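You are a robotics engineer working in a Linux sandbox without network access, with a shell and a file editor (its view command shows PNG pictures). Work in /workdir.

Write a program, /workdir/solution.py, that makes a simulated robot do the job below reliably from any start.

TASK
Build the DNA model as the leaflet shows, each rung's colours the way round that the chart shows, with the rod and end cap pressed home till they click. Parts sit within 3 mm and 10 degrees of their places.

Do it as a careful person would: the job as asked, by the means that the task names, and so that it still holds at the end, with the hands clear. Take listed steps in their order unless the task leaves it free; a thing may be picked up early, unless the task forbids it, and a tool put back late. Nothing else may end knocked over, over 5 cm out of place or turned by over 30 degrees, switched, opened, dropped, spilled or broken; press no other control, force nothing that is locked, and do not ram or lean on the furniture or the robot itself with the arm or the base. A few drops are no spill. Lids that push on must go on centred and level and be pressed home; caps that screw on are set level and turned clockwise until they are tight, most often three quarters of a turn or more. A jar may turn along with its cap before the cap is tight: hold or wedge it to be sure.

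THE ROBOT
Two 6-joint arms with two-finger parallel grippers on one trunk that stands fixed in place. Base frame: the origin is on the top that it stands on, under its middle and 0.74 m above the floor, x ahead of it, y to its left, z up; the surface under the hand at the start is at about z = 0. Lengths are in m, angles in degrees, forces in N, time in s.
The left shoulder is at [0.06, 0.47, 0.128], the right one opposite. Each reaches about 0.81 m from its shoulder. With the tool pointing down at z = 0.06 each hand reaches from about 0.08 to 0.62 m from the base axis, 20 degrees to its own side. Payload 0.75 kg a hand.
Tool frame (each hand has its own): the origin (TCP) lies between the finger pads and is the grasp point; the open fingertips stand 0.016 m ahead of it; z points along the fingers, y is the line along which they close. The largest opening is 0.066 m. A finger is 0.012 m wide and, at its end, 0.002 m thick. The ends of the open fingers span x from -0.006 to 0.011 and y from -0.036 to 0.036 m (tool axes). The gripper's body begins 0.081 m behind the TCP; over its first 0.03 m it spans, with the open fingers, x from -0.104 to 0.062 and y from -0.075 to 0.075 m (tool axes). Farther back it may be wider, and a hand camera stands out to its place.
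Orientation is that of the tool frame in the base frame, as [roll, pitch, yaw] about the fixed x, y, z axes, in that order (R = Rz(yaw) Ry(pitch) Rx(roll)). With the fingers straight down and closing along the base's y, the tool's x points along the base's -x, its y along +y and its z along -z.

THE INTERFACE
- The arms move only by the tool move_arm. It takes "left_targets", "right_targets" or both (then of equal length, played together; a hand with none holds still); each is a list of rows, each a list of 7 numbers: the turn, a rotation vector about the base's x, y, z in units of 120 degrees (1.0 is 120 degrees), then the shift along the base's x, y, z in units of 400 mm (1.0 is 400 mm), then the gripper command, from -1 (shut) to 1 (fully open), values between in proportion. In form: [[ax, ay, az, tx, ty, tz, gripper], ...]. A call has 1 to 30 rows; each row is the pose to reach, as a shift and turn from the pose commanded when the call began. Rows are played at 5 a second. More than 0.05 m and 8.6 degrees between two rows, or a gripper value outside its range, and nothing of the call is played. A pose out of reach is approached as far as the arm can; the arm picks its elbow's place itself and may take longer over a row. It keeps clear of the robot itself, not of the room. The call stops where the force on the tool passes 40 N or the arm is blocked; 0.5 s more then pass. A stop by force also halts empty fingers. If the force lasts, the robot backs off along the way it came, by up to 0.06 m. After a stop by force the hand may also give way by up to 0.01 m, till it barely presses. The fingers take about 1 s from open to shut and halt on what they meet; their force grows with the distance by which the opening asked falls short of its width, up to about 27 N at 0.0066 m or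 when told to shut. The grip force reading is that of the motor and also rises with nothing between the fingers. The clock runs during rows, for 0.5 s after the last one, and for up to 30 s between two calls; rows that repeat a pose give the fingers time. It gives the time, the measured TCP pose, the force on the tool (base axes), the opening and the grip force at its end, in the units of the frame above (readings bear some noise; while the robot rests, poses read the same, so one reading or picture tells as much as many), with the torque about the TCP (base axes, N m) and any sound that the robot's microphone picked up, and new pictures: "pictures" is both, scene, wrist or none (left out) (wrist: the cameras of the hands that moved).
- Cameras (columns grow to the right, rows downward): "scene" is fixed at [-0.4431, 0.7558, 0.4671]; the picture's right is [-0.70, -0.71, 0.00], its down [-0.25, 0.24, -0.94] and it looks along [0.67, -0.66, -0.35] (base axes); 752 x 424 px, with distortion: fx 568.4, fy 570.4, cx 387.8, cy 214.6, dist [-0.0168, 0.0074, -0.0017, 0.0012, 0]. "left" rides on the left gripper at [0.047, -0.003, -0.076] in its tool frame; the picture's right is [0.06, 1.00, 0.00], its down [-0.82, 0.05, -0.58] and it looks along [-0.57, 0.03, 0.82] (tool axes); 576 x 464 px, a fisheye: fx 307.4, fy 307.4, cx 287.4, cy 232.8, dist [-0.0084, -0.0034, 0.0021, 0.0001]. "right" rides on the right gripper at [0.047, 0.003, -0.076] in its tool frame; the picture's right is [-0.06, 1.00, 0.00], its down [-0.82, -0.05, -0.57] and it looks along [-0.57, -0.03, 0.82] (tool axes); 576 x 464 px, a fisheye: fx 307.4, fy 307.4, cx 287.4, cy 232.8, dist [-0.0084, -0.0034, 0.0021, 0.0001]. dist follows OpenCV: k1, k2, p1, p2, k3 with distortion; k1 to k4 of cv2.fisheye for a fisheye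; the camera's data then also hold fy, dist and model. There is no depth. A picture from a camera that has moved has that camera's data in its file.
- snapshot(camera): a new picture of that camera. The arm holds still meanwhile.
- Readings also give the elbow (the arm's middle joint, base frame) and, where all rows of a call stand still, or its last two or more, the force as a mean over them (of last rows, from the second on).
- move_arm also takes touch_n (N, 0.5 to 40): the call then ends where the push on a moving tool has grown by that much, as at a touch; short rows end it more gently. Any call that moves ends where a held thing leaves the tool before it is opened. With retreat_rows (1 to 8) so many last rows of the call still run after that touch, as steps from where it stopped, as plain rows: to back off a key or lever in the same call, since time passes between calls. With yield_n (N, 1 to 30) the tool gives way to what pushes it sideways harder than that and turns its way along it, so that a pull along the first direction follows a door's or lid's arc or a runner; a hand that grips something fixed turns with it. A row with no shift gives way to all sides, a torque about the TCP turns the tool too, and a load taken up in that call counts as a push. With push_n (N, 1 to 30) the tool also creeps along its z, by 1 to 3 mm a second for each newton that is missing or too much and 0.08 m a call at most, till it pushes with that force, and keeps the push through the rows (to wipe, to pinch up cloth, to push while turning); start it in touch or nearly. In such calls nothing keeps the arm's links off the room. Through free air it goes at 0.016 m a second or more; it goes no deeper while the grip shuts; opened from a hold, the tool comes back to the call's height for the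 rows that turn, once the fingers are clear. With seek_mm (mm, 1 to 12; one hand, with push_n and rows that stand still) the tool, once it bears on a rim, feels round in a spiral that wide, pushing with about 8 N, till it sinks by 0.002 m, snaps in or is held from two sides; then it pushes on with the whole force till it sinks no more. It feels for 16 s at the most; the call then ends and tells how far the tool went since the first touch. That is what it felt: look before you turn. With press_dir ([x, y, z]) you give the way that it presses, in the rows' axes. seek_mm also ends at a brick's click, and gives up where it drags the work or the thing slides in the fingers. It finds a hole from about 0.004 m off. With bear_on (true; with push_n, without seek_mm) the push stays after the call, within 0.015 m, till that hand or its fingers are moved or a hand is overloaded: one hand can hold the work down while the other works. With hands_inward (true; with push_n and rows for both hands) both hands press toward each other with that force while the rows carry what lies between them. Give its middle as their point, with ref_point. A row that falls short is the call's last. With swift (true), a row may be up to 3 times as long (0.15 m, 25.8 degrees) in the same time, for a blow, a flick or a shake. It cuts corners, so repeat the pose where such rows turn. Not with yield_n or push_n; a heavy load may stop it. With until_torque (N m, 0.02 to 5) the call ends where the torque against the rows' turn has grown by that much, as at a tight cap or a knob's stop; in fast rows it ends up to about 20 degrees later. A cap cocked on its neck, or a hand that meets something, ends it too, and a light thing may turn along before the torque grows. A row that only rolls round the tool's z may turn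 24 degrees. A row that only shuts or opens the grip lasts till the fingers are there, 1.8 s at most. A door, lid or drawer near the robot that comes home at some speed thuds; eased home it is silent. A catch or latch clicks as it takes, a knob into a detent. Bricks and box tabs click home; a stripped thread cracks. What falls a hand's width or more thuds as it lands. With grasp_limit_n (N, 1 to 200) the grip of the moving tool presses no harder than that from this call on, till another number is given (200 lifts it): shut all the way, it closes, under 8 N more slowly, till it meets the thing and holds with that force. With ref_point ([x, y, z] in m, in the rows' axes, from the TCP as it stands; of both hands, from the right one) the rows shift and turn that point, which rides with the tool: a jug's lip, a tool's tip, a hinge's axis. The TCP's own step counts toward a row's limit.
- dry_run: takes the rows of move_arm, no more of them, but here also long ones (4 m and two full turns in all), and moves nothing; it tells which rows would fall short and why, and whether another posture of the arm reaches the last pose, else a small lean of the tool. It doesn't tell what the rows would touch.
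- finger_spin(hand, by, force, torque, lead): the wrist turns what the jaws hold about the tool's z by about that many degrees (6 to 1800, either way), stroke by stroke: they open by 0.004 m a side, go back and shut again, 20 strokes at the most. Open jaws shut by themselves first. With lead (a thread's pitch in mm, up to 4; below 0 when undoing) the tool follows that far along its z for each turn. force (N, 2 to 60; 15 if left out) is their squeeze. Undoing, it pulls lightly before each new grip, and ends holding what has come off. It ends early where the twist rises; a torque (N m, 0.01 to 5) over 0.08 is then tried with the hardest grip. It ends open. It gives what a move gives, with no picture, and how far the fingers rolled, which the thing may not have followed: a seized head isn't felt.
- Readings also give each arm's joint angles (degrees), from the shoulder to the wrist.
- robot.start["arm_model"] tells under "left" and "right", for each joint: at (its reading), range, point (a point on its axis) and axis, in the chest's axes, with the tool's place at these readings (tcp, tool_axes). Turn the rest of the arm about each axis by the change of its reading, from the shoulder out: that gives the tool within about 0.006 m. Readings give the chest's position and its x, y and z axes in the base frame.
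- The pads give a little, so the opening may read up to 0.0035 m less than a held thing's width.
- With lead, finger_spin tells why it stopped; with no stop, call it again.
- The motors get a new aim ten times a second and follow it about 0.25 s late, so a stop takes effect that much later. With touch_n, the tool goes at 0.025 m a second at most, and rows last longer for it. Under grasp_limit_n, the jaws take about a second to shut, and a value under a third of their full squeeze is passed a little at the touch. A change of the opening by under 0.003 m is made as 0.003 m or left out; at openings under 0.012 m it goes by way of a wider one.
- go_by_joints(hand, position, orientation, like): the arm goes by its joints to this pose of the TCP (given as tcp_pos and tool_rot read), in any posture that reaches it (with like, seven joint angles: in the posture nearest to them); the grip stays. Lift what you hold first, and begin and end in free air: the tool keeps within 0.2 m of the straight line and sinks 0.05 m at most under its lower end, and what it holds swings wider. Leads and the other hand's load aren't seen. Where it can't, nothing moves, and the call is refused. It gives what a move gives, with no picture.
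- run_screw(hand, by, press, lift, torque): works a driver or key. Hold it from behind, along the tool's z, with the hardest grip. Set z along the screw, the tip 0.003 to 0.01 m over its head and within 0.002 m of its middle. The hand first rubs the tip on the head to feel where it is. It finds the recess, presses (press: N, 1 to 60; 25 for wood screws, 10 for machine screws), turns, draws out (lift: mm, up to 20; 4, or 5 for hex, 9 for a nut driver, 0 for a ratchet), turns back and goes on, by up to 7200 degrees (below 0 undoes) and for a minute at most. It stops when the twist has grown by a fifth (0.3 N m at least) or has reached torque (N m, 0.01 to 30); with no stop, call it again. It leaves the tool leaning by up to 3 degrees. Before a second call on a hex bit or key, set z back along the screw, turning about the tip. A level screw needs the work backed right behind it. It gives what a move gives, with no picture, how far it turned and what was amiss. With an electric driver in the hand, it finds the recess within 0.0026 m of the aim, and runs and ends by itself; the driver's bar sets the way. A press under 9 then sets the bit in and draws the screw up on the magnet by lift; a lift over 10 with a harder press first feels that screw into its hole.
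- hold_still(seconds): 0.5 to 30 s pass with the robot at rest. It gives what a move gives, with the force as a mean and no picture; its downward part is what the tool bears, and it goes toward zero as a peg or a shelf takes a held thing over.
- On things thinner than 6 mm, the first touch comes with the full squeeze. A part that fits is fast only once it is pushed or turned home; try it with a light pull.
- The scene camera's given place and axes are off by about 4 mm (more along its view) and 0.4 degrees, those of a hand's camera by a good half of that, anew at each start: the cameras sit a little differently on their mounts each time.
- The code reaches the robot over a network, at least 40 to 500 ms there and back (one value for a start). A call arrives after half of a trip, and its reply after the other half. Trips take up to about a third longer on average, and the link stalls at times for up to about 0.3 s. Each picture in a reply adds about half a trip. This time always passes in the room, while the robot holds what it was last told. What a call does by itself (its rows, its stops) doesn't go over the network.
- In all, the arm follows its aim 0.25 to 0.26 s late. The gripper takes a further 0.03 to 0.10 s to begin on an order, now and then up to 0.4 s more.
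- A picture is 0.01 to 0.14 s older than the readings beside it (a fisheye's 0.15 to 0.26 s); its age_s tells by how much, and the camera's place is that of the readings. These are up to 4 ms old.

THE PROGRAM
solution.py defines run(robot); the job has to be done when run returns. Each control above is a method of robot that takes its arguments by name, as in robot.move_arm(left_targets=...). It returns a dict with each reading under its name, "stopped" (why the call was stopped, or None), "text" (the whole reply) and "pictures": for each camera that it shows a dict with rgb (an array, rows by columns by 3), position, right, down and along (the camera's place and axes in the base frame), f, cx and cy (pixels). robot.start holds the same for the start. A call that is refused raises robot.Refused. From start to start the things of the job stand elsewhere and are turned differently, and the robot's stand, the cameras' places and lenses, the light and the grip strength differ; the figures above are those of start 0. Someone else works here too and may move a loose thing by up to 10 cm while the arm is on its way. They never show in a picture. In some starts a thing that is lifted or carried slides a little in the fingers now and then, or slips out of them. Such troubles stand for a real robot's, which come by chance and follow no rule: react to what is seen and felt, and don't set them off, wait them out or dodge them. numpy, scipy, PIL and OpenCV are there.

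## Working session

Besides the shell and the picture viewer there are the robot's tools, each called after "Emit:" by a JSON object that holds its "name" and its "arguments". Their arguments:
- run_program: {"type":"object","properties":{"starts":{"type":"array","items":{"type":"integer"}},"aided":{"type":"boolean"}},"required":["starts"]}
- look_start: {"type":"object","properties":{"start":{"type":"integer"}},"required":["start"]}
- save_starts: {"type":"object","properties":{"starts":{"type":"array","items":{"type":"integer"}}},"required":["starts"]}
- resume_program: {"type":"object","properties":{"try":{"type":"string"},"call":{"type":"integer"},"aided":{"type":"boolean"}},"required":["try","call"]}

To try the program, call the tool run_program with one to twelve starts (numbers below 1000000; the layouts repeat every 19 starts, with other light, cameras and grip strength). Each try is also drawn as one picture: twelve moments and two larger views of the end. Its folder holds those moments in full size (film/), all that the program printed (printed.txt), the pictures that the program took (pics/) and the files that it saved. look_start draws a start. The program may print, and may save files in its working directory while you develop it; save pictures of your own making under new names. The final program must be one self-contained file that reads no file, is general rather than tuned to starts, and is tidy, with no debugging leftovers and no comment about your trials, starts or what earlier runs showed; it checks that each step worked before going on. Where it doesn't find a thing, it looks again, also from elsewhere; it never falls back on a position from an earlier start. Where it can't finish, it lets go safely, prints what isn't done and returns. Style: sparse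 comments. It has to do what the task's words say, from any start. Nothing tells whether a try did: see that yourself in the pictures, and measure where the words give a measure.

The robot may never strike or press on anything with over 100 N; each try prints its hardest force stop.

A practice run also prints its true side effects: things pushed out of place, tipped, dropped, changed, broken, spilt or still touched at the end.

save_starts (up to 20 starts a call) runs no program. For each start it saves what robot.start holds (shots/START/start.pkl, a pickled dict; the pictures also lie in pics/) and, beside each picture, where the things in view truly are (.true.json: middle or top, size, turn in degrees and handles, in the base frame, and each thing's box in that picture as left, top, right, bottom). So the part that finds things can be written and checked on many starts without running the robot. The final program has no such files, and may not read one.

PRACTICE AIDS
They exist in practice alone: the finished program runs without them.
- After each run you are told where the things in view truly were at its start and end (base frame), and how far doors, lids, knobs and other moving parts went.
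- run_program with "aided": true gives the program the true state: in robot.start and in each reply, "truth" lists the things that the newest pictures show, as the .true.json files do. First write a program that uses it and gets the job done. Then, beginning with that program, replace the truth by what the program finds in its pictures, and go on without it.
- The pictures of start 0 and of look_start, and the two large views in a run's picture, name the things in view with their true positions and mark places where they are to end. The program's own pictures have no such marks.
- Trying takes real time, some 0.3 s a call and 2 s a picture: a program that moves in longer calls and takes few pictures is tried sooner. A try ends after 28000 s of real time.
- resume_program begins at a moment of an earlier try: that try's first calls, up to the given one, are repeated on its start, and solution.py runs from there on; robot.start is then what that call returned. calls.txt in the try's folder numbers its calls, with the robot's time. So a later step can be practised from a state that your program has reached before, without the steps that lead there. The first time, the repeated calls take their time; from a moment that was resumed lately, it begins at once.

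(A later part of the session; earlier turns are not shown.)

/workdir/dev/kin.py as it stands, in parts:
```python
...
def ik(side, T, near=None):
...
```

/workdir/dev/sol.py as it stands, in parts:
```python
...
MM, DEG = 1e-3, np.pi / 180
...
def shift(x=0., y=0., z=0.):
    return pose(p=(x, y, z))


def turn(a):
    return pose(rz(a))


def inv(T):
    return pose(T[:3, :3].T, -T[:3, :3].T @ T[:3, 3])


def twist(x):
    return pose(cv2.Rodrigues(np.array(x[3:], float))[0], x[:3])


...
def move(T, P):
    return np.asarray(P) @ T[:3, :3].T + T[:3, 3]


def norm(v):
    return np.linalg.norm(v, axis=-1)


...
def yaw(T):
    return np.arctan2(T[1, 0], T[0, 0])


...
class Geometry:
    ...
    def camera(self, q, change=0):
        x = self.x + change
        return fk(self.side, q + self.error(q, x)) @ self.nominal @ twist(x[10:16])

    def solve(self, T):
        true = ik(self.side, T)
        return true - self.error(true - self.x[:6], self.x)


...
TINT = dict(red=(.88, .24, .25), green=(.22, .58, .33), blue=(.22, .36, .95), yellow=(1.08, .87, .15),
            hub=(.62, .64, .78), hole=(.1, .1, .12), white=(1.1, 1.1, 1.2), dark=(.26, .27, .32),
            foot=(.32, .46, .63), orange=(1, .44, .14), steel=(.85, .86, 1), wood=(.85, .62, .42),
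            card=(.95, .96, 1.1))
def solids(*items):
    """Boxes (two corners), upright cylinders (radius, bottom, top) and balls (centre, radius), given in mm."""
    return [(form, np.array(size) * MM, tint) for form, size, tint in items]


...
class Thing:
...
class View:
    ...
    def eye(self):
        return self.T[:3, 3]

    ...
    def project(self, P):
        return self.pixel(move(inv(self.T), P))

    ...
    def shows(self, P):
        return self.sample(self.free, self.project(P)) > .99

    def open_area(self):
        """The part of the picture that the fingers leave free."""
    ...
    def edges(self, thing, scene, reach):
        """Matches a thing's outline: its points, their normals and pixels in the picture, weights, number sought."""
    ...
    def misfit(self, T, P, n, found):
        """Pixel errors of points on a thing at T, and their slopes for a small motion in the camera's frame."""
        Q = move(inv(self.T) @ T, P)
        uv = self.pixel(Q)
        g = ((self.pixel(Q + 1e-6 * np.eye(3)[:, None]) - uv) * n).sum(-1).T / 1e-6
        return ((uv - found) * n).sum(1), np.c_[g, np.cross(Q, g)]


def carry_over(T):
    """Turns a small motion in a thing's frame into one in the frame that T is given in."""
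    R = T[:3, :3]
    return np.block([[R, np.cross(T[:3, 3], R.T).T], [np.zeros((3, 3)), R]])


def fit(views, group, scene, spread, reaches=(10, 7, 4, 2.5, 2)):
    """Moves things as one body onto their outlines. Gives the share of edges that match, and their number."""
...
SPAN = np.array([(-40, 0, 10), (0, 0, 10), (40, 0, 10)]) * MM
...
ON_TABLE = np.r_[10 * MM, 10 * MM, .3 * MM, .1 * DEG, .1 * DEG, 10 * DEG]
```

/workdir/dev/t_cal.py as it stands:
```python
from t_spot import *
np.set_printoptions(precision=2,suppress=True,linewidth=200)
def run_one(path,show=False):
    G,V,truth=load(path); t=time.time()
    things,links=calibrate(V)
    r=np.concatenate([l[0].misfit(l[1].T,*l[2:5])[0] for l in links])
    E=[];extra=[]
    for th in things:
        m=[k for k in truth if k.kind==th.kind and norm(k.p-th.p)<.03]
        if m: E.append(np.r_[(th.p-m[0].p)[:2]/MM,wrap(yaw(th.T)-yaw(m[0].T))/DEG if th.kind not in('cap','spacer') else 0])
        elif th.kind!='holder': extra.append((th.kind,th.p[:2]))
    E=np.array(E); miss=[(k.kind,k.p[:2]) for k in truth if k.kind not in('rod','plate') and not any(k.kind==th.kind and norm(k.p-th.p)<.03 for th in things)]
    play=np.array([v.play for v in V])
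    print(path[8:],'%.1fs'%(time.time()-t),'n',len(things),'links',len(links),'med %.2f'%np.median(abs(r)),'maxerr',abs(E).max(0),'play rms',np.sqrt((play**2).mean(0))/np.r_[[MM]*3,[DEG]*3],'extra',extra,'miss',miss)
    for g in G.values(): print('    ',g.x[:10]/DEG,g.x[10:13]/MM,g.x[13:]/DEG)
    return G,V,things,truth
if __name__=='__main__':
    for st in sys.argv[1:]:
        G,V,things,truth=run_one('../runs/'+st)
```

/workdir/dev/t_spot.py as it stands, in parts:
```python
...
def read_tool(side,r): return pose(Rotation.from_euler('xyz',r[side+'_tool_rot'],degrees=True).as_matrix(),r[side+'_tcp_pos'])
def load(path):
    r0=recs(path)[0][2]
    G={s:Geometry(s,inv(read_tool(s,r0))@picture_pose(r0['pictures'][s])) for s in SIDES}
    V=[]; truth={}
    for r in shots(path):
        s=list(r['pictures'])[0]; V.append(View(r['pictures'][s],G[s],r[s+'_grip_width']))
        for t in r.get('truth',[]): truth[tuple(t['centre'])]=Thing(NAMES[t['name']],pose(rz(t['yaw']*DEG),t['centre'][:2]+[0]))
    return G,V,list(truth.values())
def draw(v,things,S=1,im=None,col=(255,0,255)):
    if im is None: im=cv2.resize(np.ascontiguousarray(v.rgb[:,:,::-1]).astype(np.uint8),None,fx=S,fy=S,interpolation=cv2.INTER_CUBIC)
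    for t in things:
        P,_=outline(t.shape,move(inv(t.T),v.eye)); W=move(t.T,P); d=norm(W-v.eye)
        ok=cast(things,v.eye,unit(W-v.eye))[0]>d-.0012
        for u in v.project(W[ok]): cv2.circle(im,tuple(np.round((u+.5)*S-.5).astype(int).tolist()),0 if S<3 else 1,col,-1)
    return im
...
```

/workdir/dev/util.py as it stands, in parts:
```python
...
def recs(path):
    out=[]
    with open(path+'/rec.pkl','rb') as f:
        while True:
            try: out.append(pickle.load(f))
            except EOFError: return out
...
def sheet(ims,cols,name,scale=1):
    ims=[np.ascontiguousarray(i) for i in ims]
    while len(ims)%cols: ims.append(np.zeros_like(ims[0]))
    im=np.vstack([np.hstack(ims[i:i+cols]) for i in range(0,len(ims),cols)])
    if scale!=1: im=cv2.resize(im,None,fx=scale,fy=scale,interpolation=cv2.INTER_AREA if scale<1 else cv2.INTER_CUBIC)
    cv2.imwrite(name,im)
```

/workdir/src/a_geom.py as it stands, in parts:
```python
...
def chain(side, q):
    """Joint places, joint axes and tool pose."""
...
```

View /tmp/a.png

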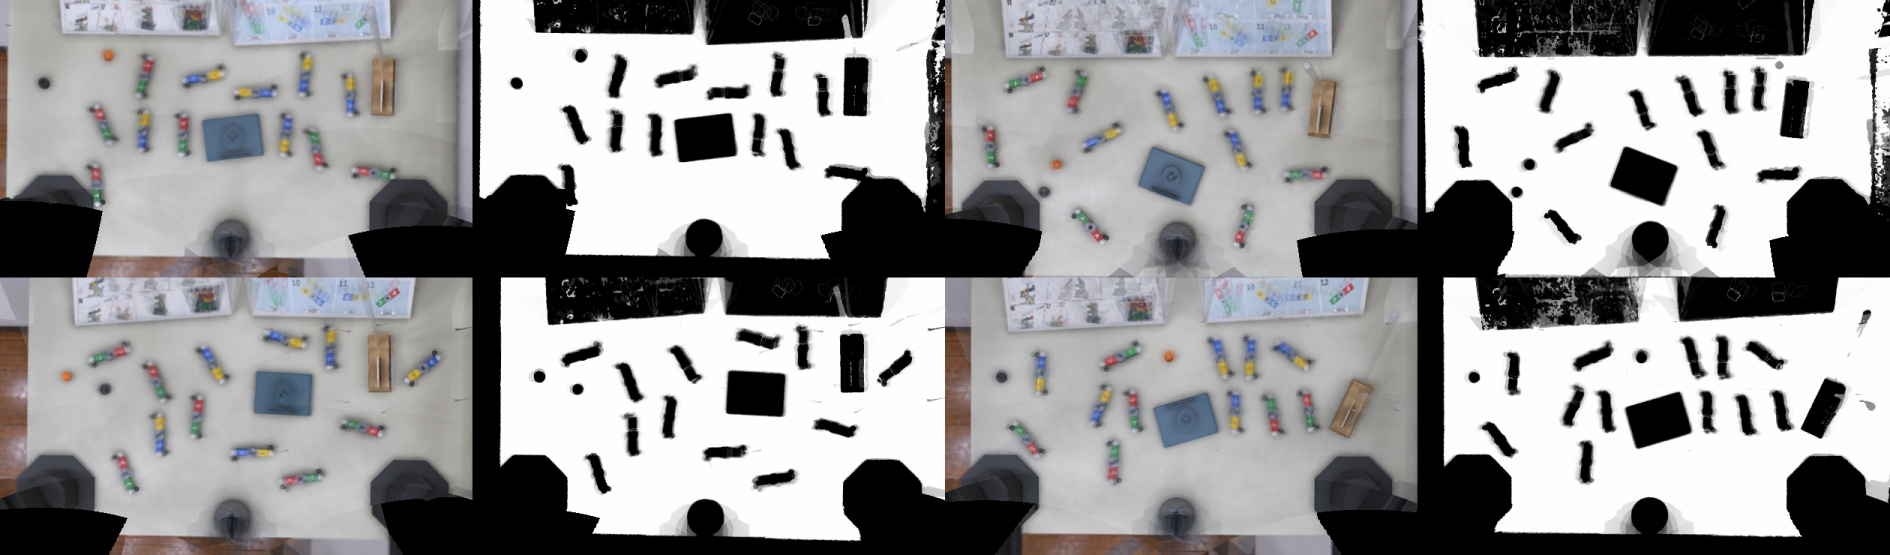

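View /tmp/b.png

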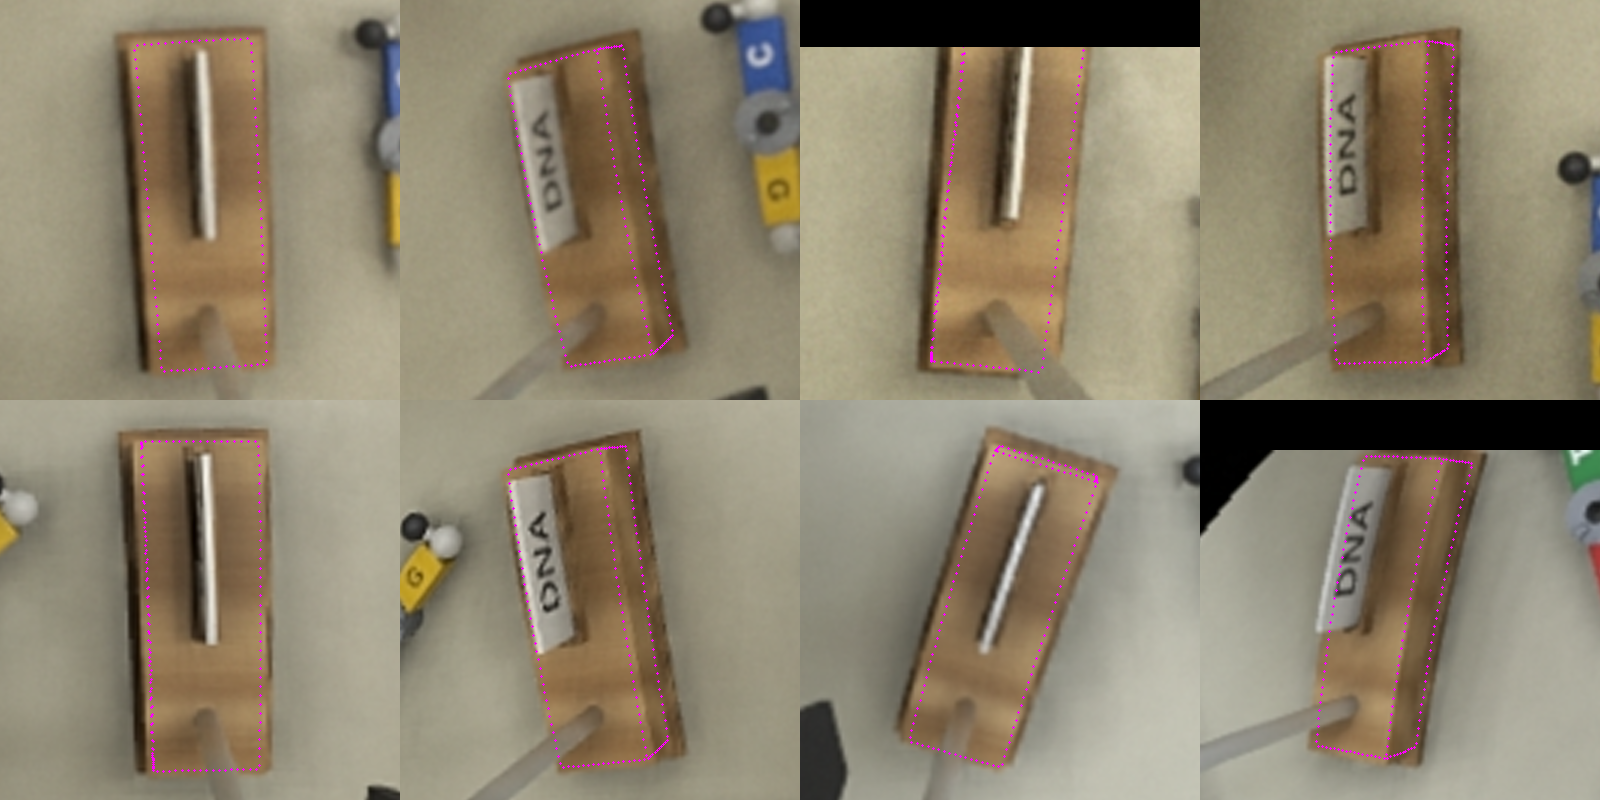

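```bash
cd /workdir/dev; cat > /tmp/hold.py <<'E'
import sys; sys.path.insert(0,'/workdir/dev')
from t_cal import *
import sol
keep=pickle.load(open('/tmp/keep.pkl','rb')); data=[]
TINT['slab']=(.6,.43,.28)
for st in keep:
    G,V,truth=load('../runs/'+st)
    for g,x in zip(G.values(),keep[st][0]): g.x=x
    for v,p in zip(V,keep[st][2]): v.T=v.geometry.camera(v.q)@twist(p); v.free=v.open_area()
    ho=[Thing(k,T) for k,T in keep[st][1] if k=='holder'][0]
    if abs(yaw(ho.T))>np.pi/2: ho.T=ho.T@turn(np.pi)
    data.append((ho,[v for v in V if v.shows(move(ho.T,SPAN)).any() and norm(v.eye-ho.p)<.45],st))
d=dict(sx=74,sy=28,sz=8,bx=70,by=24,bz=26,px=-23,rx=50,rz=32)
def shape(d): return solids(('box',(-d['sx'],-d['sy'],0,d['sx'],d['sy'],d['sz']),'slab'),('box',(-d['bx'],-d['by'],d['sz'],d['bx'],d['by'],d['bz']),'wood'),
   ('box',(d['px']-35,-1.5,26,d['px']+35,1.5,60),'card'),('box',(d['px']-37,-4,26,d['px']+37,4,d['rz']),'wood'),('cylinder',(.01,0,.01),'wood'))
for it in range(6):
    H=np.eye(len(d))*1e-2; b=np.zeros(len(d)); q=[]
    for ho,vs,st in data:
        ho.shape=shape(d); q.append(fit(vs,[ho],[],ON_TABLE,(4,2) if it else (6,4,2))[0])
        for v in vs:
            P,n,f,w,_=v.edges(ho,[ho],3 if it<3 else 2); r,J=v.misfit(ho.T,P,n,f); J=(J@carry_over(inv(v.T)@ho.T))[:,:3]*MM; P=P/MM
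            A=[]
            for k in d:
                ax='xyz'.index(k[1])
                if k=='px': A.append(J[:,0]*((abs(abs(P[:,0]-d[k])-35)<1e-6)&(P[:,2]>26)))
                else: A.append(J[:,ax]*np.sign(P[:,ax])*(abs(abs(P[:,ax])-d[k])<1e-6))
            A=np.array(A).T; w=w/(1+(r/.7)**2); H+=A.T@(A*w[:,None]); b+=A.T@(w*r)
    for k,x in zip(d,np.linalg.solve(H,b)): d[k]-=x
    print(np.array(q),{k:round(float(x),1) for k,x in d.items()})
hs=[]
for ho,vs,st in data[:4]:
    rod=Thing('rod',ho.T@shift(d['px']*MM+.073,0,.008))
    for v in sorted([v for v in vs if v.shows(move(ho.T,SPAN)).all()],key=lambda v:norm(v.eye-ho.p))[:2]:
        c=np.round(v.project(ho.p)).astype(int); im=np.pad(draw(v,[ho,rod],3),((300,300),(300,300),(0,0))); hs.append(im[c[1]*3+100:c[1]*3+500,c[0]*3+100:c[0]*3+500])
sheet(hs,4,'/tmp/b.png')
E
python /tmp/hold.py
```

```text
[0.52 0.54 0.43 0.44 0.63 0.65 0.47 0.64 0.59 0.68 0.49] {'sx': 74.4, 'sy': 29.2, 'sz': 8.6, 'bx': 70.0, 'by': 24.4, 'bz': 26.1, 'px': -24.0, 'rx': 50.0, 'rz': 33.5}
[0.69 0.75 0.65 0.72 0.75 0.74 0.75 0.65 0.81 0.76 0.63] {'sx': 74.7, 'sy': 29.9, 'sz': 8.0, 'bx': 69.9, 'by': 24.7, 'bz': 26.0, 'px': -25.6, 'rx': 50.0, 'rz': 34.8}
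[0.8  0.81 0.7  0.79 0.86 0.79 0.81 0.81 0.81 0.79 0.64] {'sx': 74.9, 'sy': 30.2, 'sz': 7.0, 'bx': 69.9, 'by': 24.7, 'bz': 26.1, 'px': -26.9, 'rx': 50.0, 'rz': 35.0}
[0.82 0.84 0.73 0.84 0.88 0.8  0.85 0.82 0.84 0.8  0.7 ] {'sx': 75.0, 'sy': 30.3, 'sz': 6.1, 'bx': 69.8, 'by': 24.8, 'bz': 26.3, 'px': -27.3, 'rx': 50.0, 'rz': 34.6}
[0.85 0.84 0.73 0.86 0.88 0.8  0.86 0.83 0.84 0.83 0.75] {'sx': 75.2, 'sy': 30.4, 'sz': 5.5, 'bx': 69.8, 'by': 24.8, 'bz': 26.5, 'px': -27.6, 'rx': 50.0, 'rz': 34.4}
[0.84 0.85 0.74 0.85 0.88 0.8  0.87 0.83 0.85 0.83 0.75] {'sx': 75.2, 'sy': 30.4, 'sz': 5.0, 'bx': 69.9, 'by': 24.8, 'bz': 26.6, 'px': -27.7, 'rx': 50.0, 'rz': 34.0}
```

View /tmp/b.png

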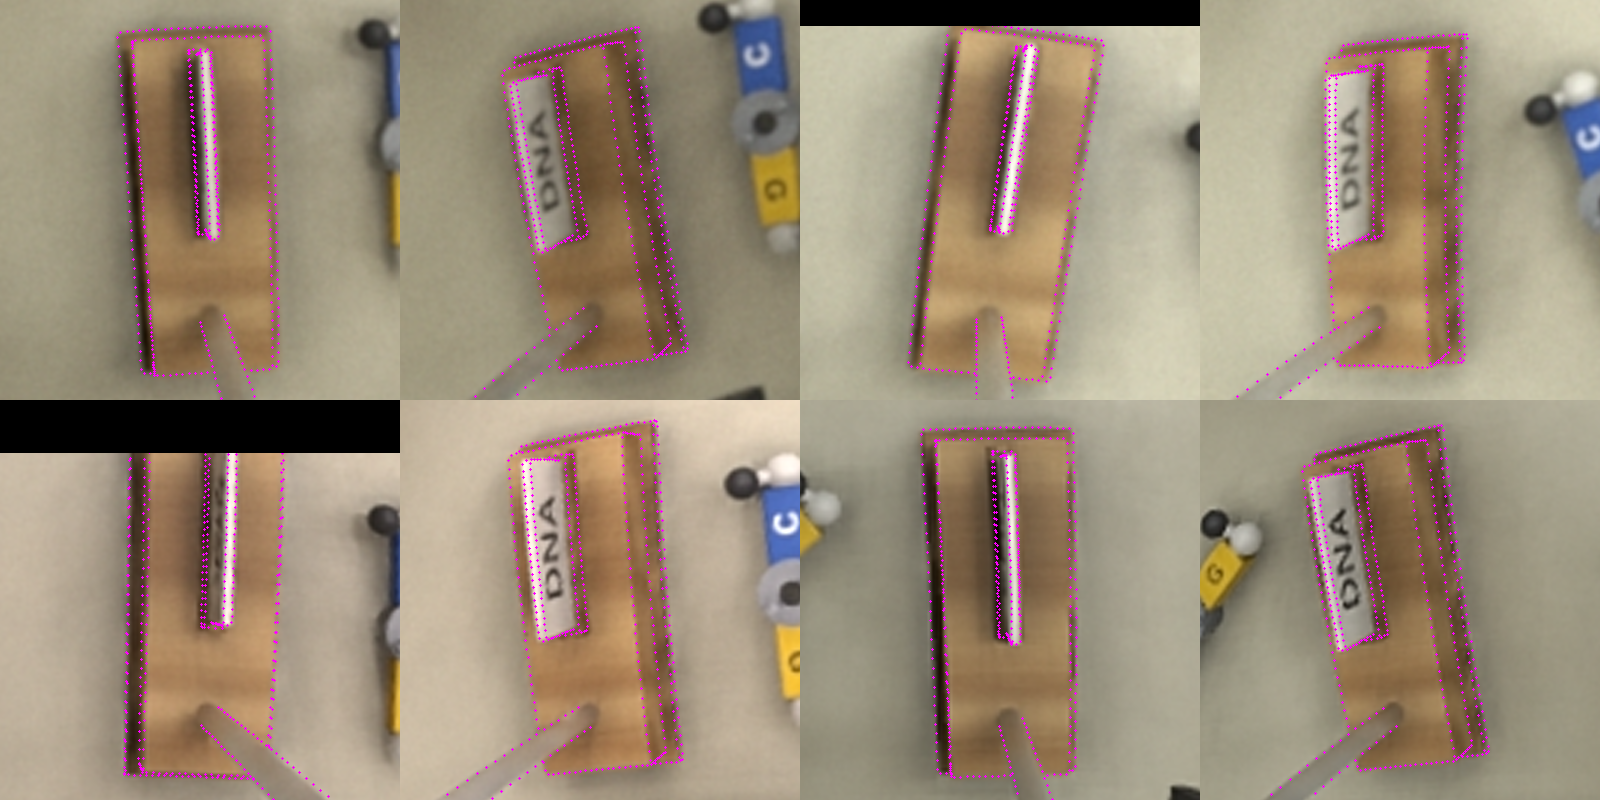

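```bash
cd /workdir/dev; cat > /tmp/kp.py <<'E'
import sys; sys.path.insert(0,'/workdir/dev')
from t_cal import *
step=np.array([.1,.15,.15,.08,.08,.1])*DEG; A=[];B=[]
for st in (1,2,5,8,9,13,15,18):
    R=recs('/workdir/runs/007_start%d'%st)
    k=[i for i,(a,kw,r) in enumerate(R) if a=='hold_still'][0]
    c=np.cumsum([1]*10+[-1]*16+[1]*16)[:,None]*step; lag=[];tau=[]
    for ci,(a,kw,r) in zip(c,R[k-42:k]):
        q=ik('left',read_tool('left',r)); pl,ax,T=chain('left',q)
        tau.append(np.cross(ax,T[:3,3]-pl)@r['left_wrist_force']+ax@r['left_moment']); lag.append(ci-q)
    A.append(lag-np.mean(lag,0)); B.append(tau-np.mean(tau,0))
    if st==1: print(np.array([r['left_wrist_force'] for a,kw,r in R[k-42:k:3]]).T)
A=np.vstack(A);B=np.vstack(B)
print('kp',-(A*B).sum(0)/(A*A).sum(0),'corr',(A*B).sum(0)/np.sqrt((A*A).sum(0)*(B*B).sum(0)))
E
python /tmp/kp.py; grep -il "force" ../runs/004_start1/* 2>/dev/null; head -c 1500 ../runs/004_start1/printed.txt
```

```text
[[ 1.3  0.5  1.   0.7 -0.2  0.   0.   0.4 -0.1 -0.2  0.3 -0.8 -0.5 -0.6]
 [-3.8 -1.7 -3.  -2.7  2.2  1.3 -0.2 -0.7 -1.2  0.  -3.4 -0.9 -0.6 -0.5]
 [ 1.3  0.6  2.6  0.9 -2.3 -3.4 -1.6 -1.6 -0.9 -1.4  3.2  2.6  2.6  0. ]]
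kp [27.44 60.69 94.31 -5.05 52.28  6.49] corr [-0.4  -0.82 -0.68  0.11 -0.5  -0.55]
../runs/004_start1/data.pkl
../runs/004_start1/log.pkl
```

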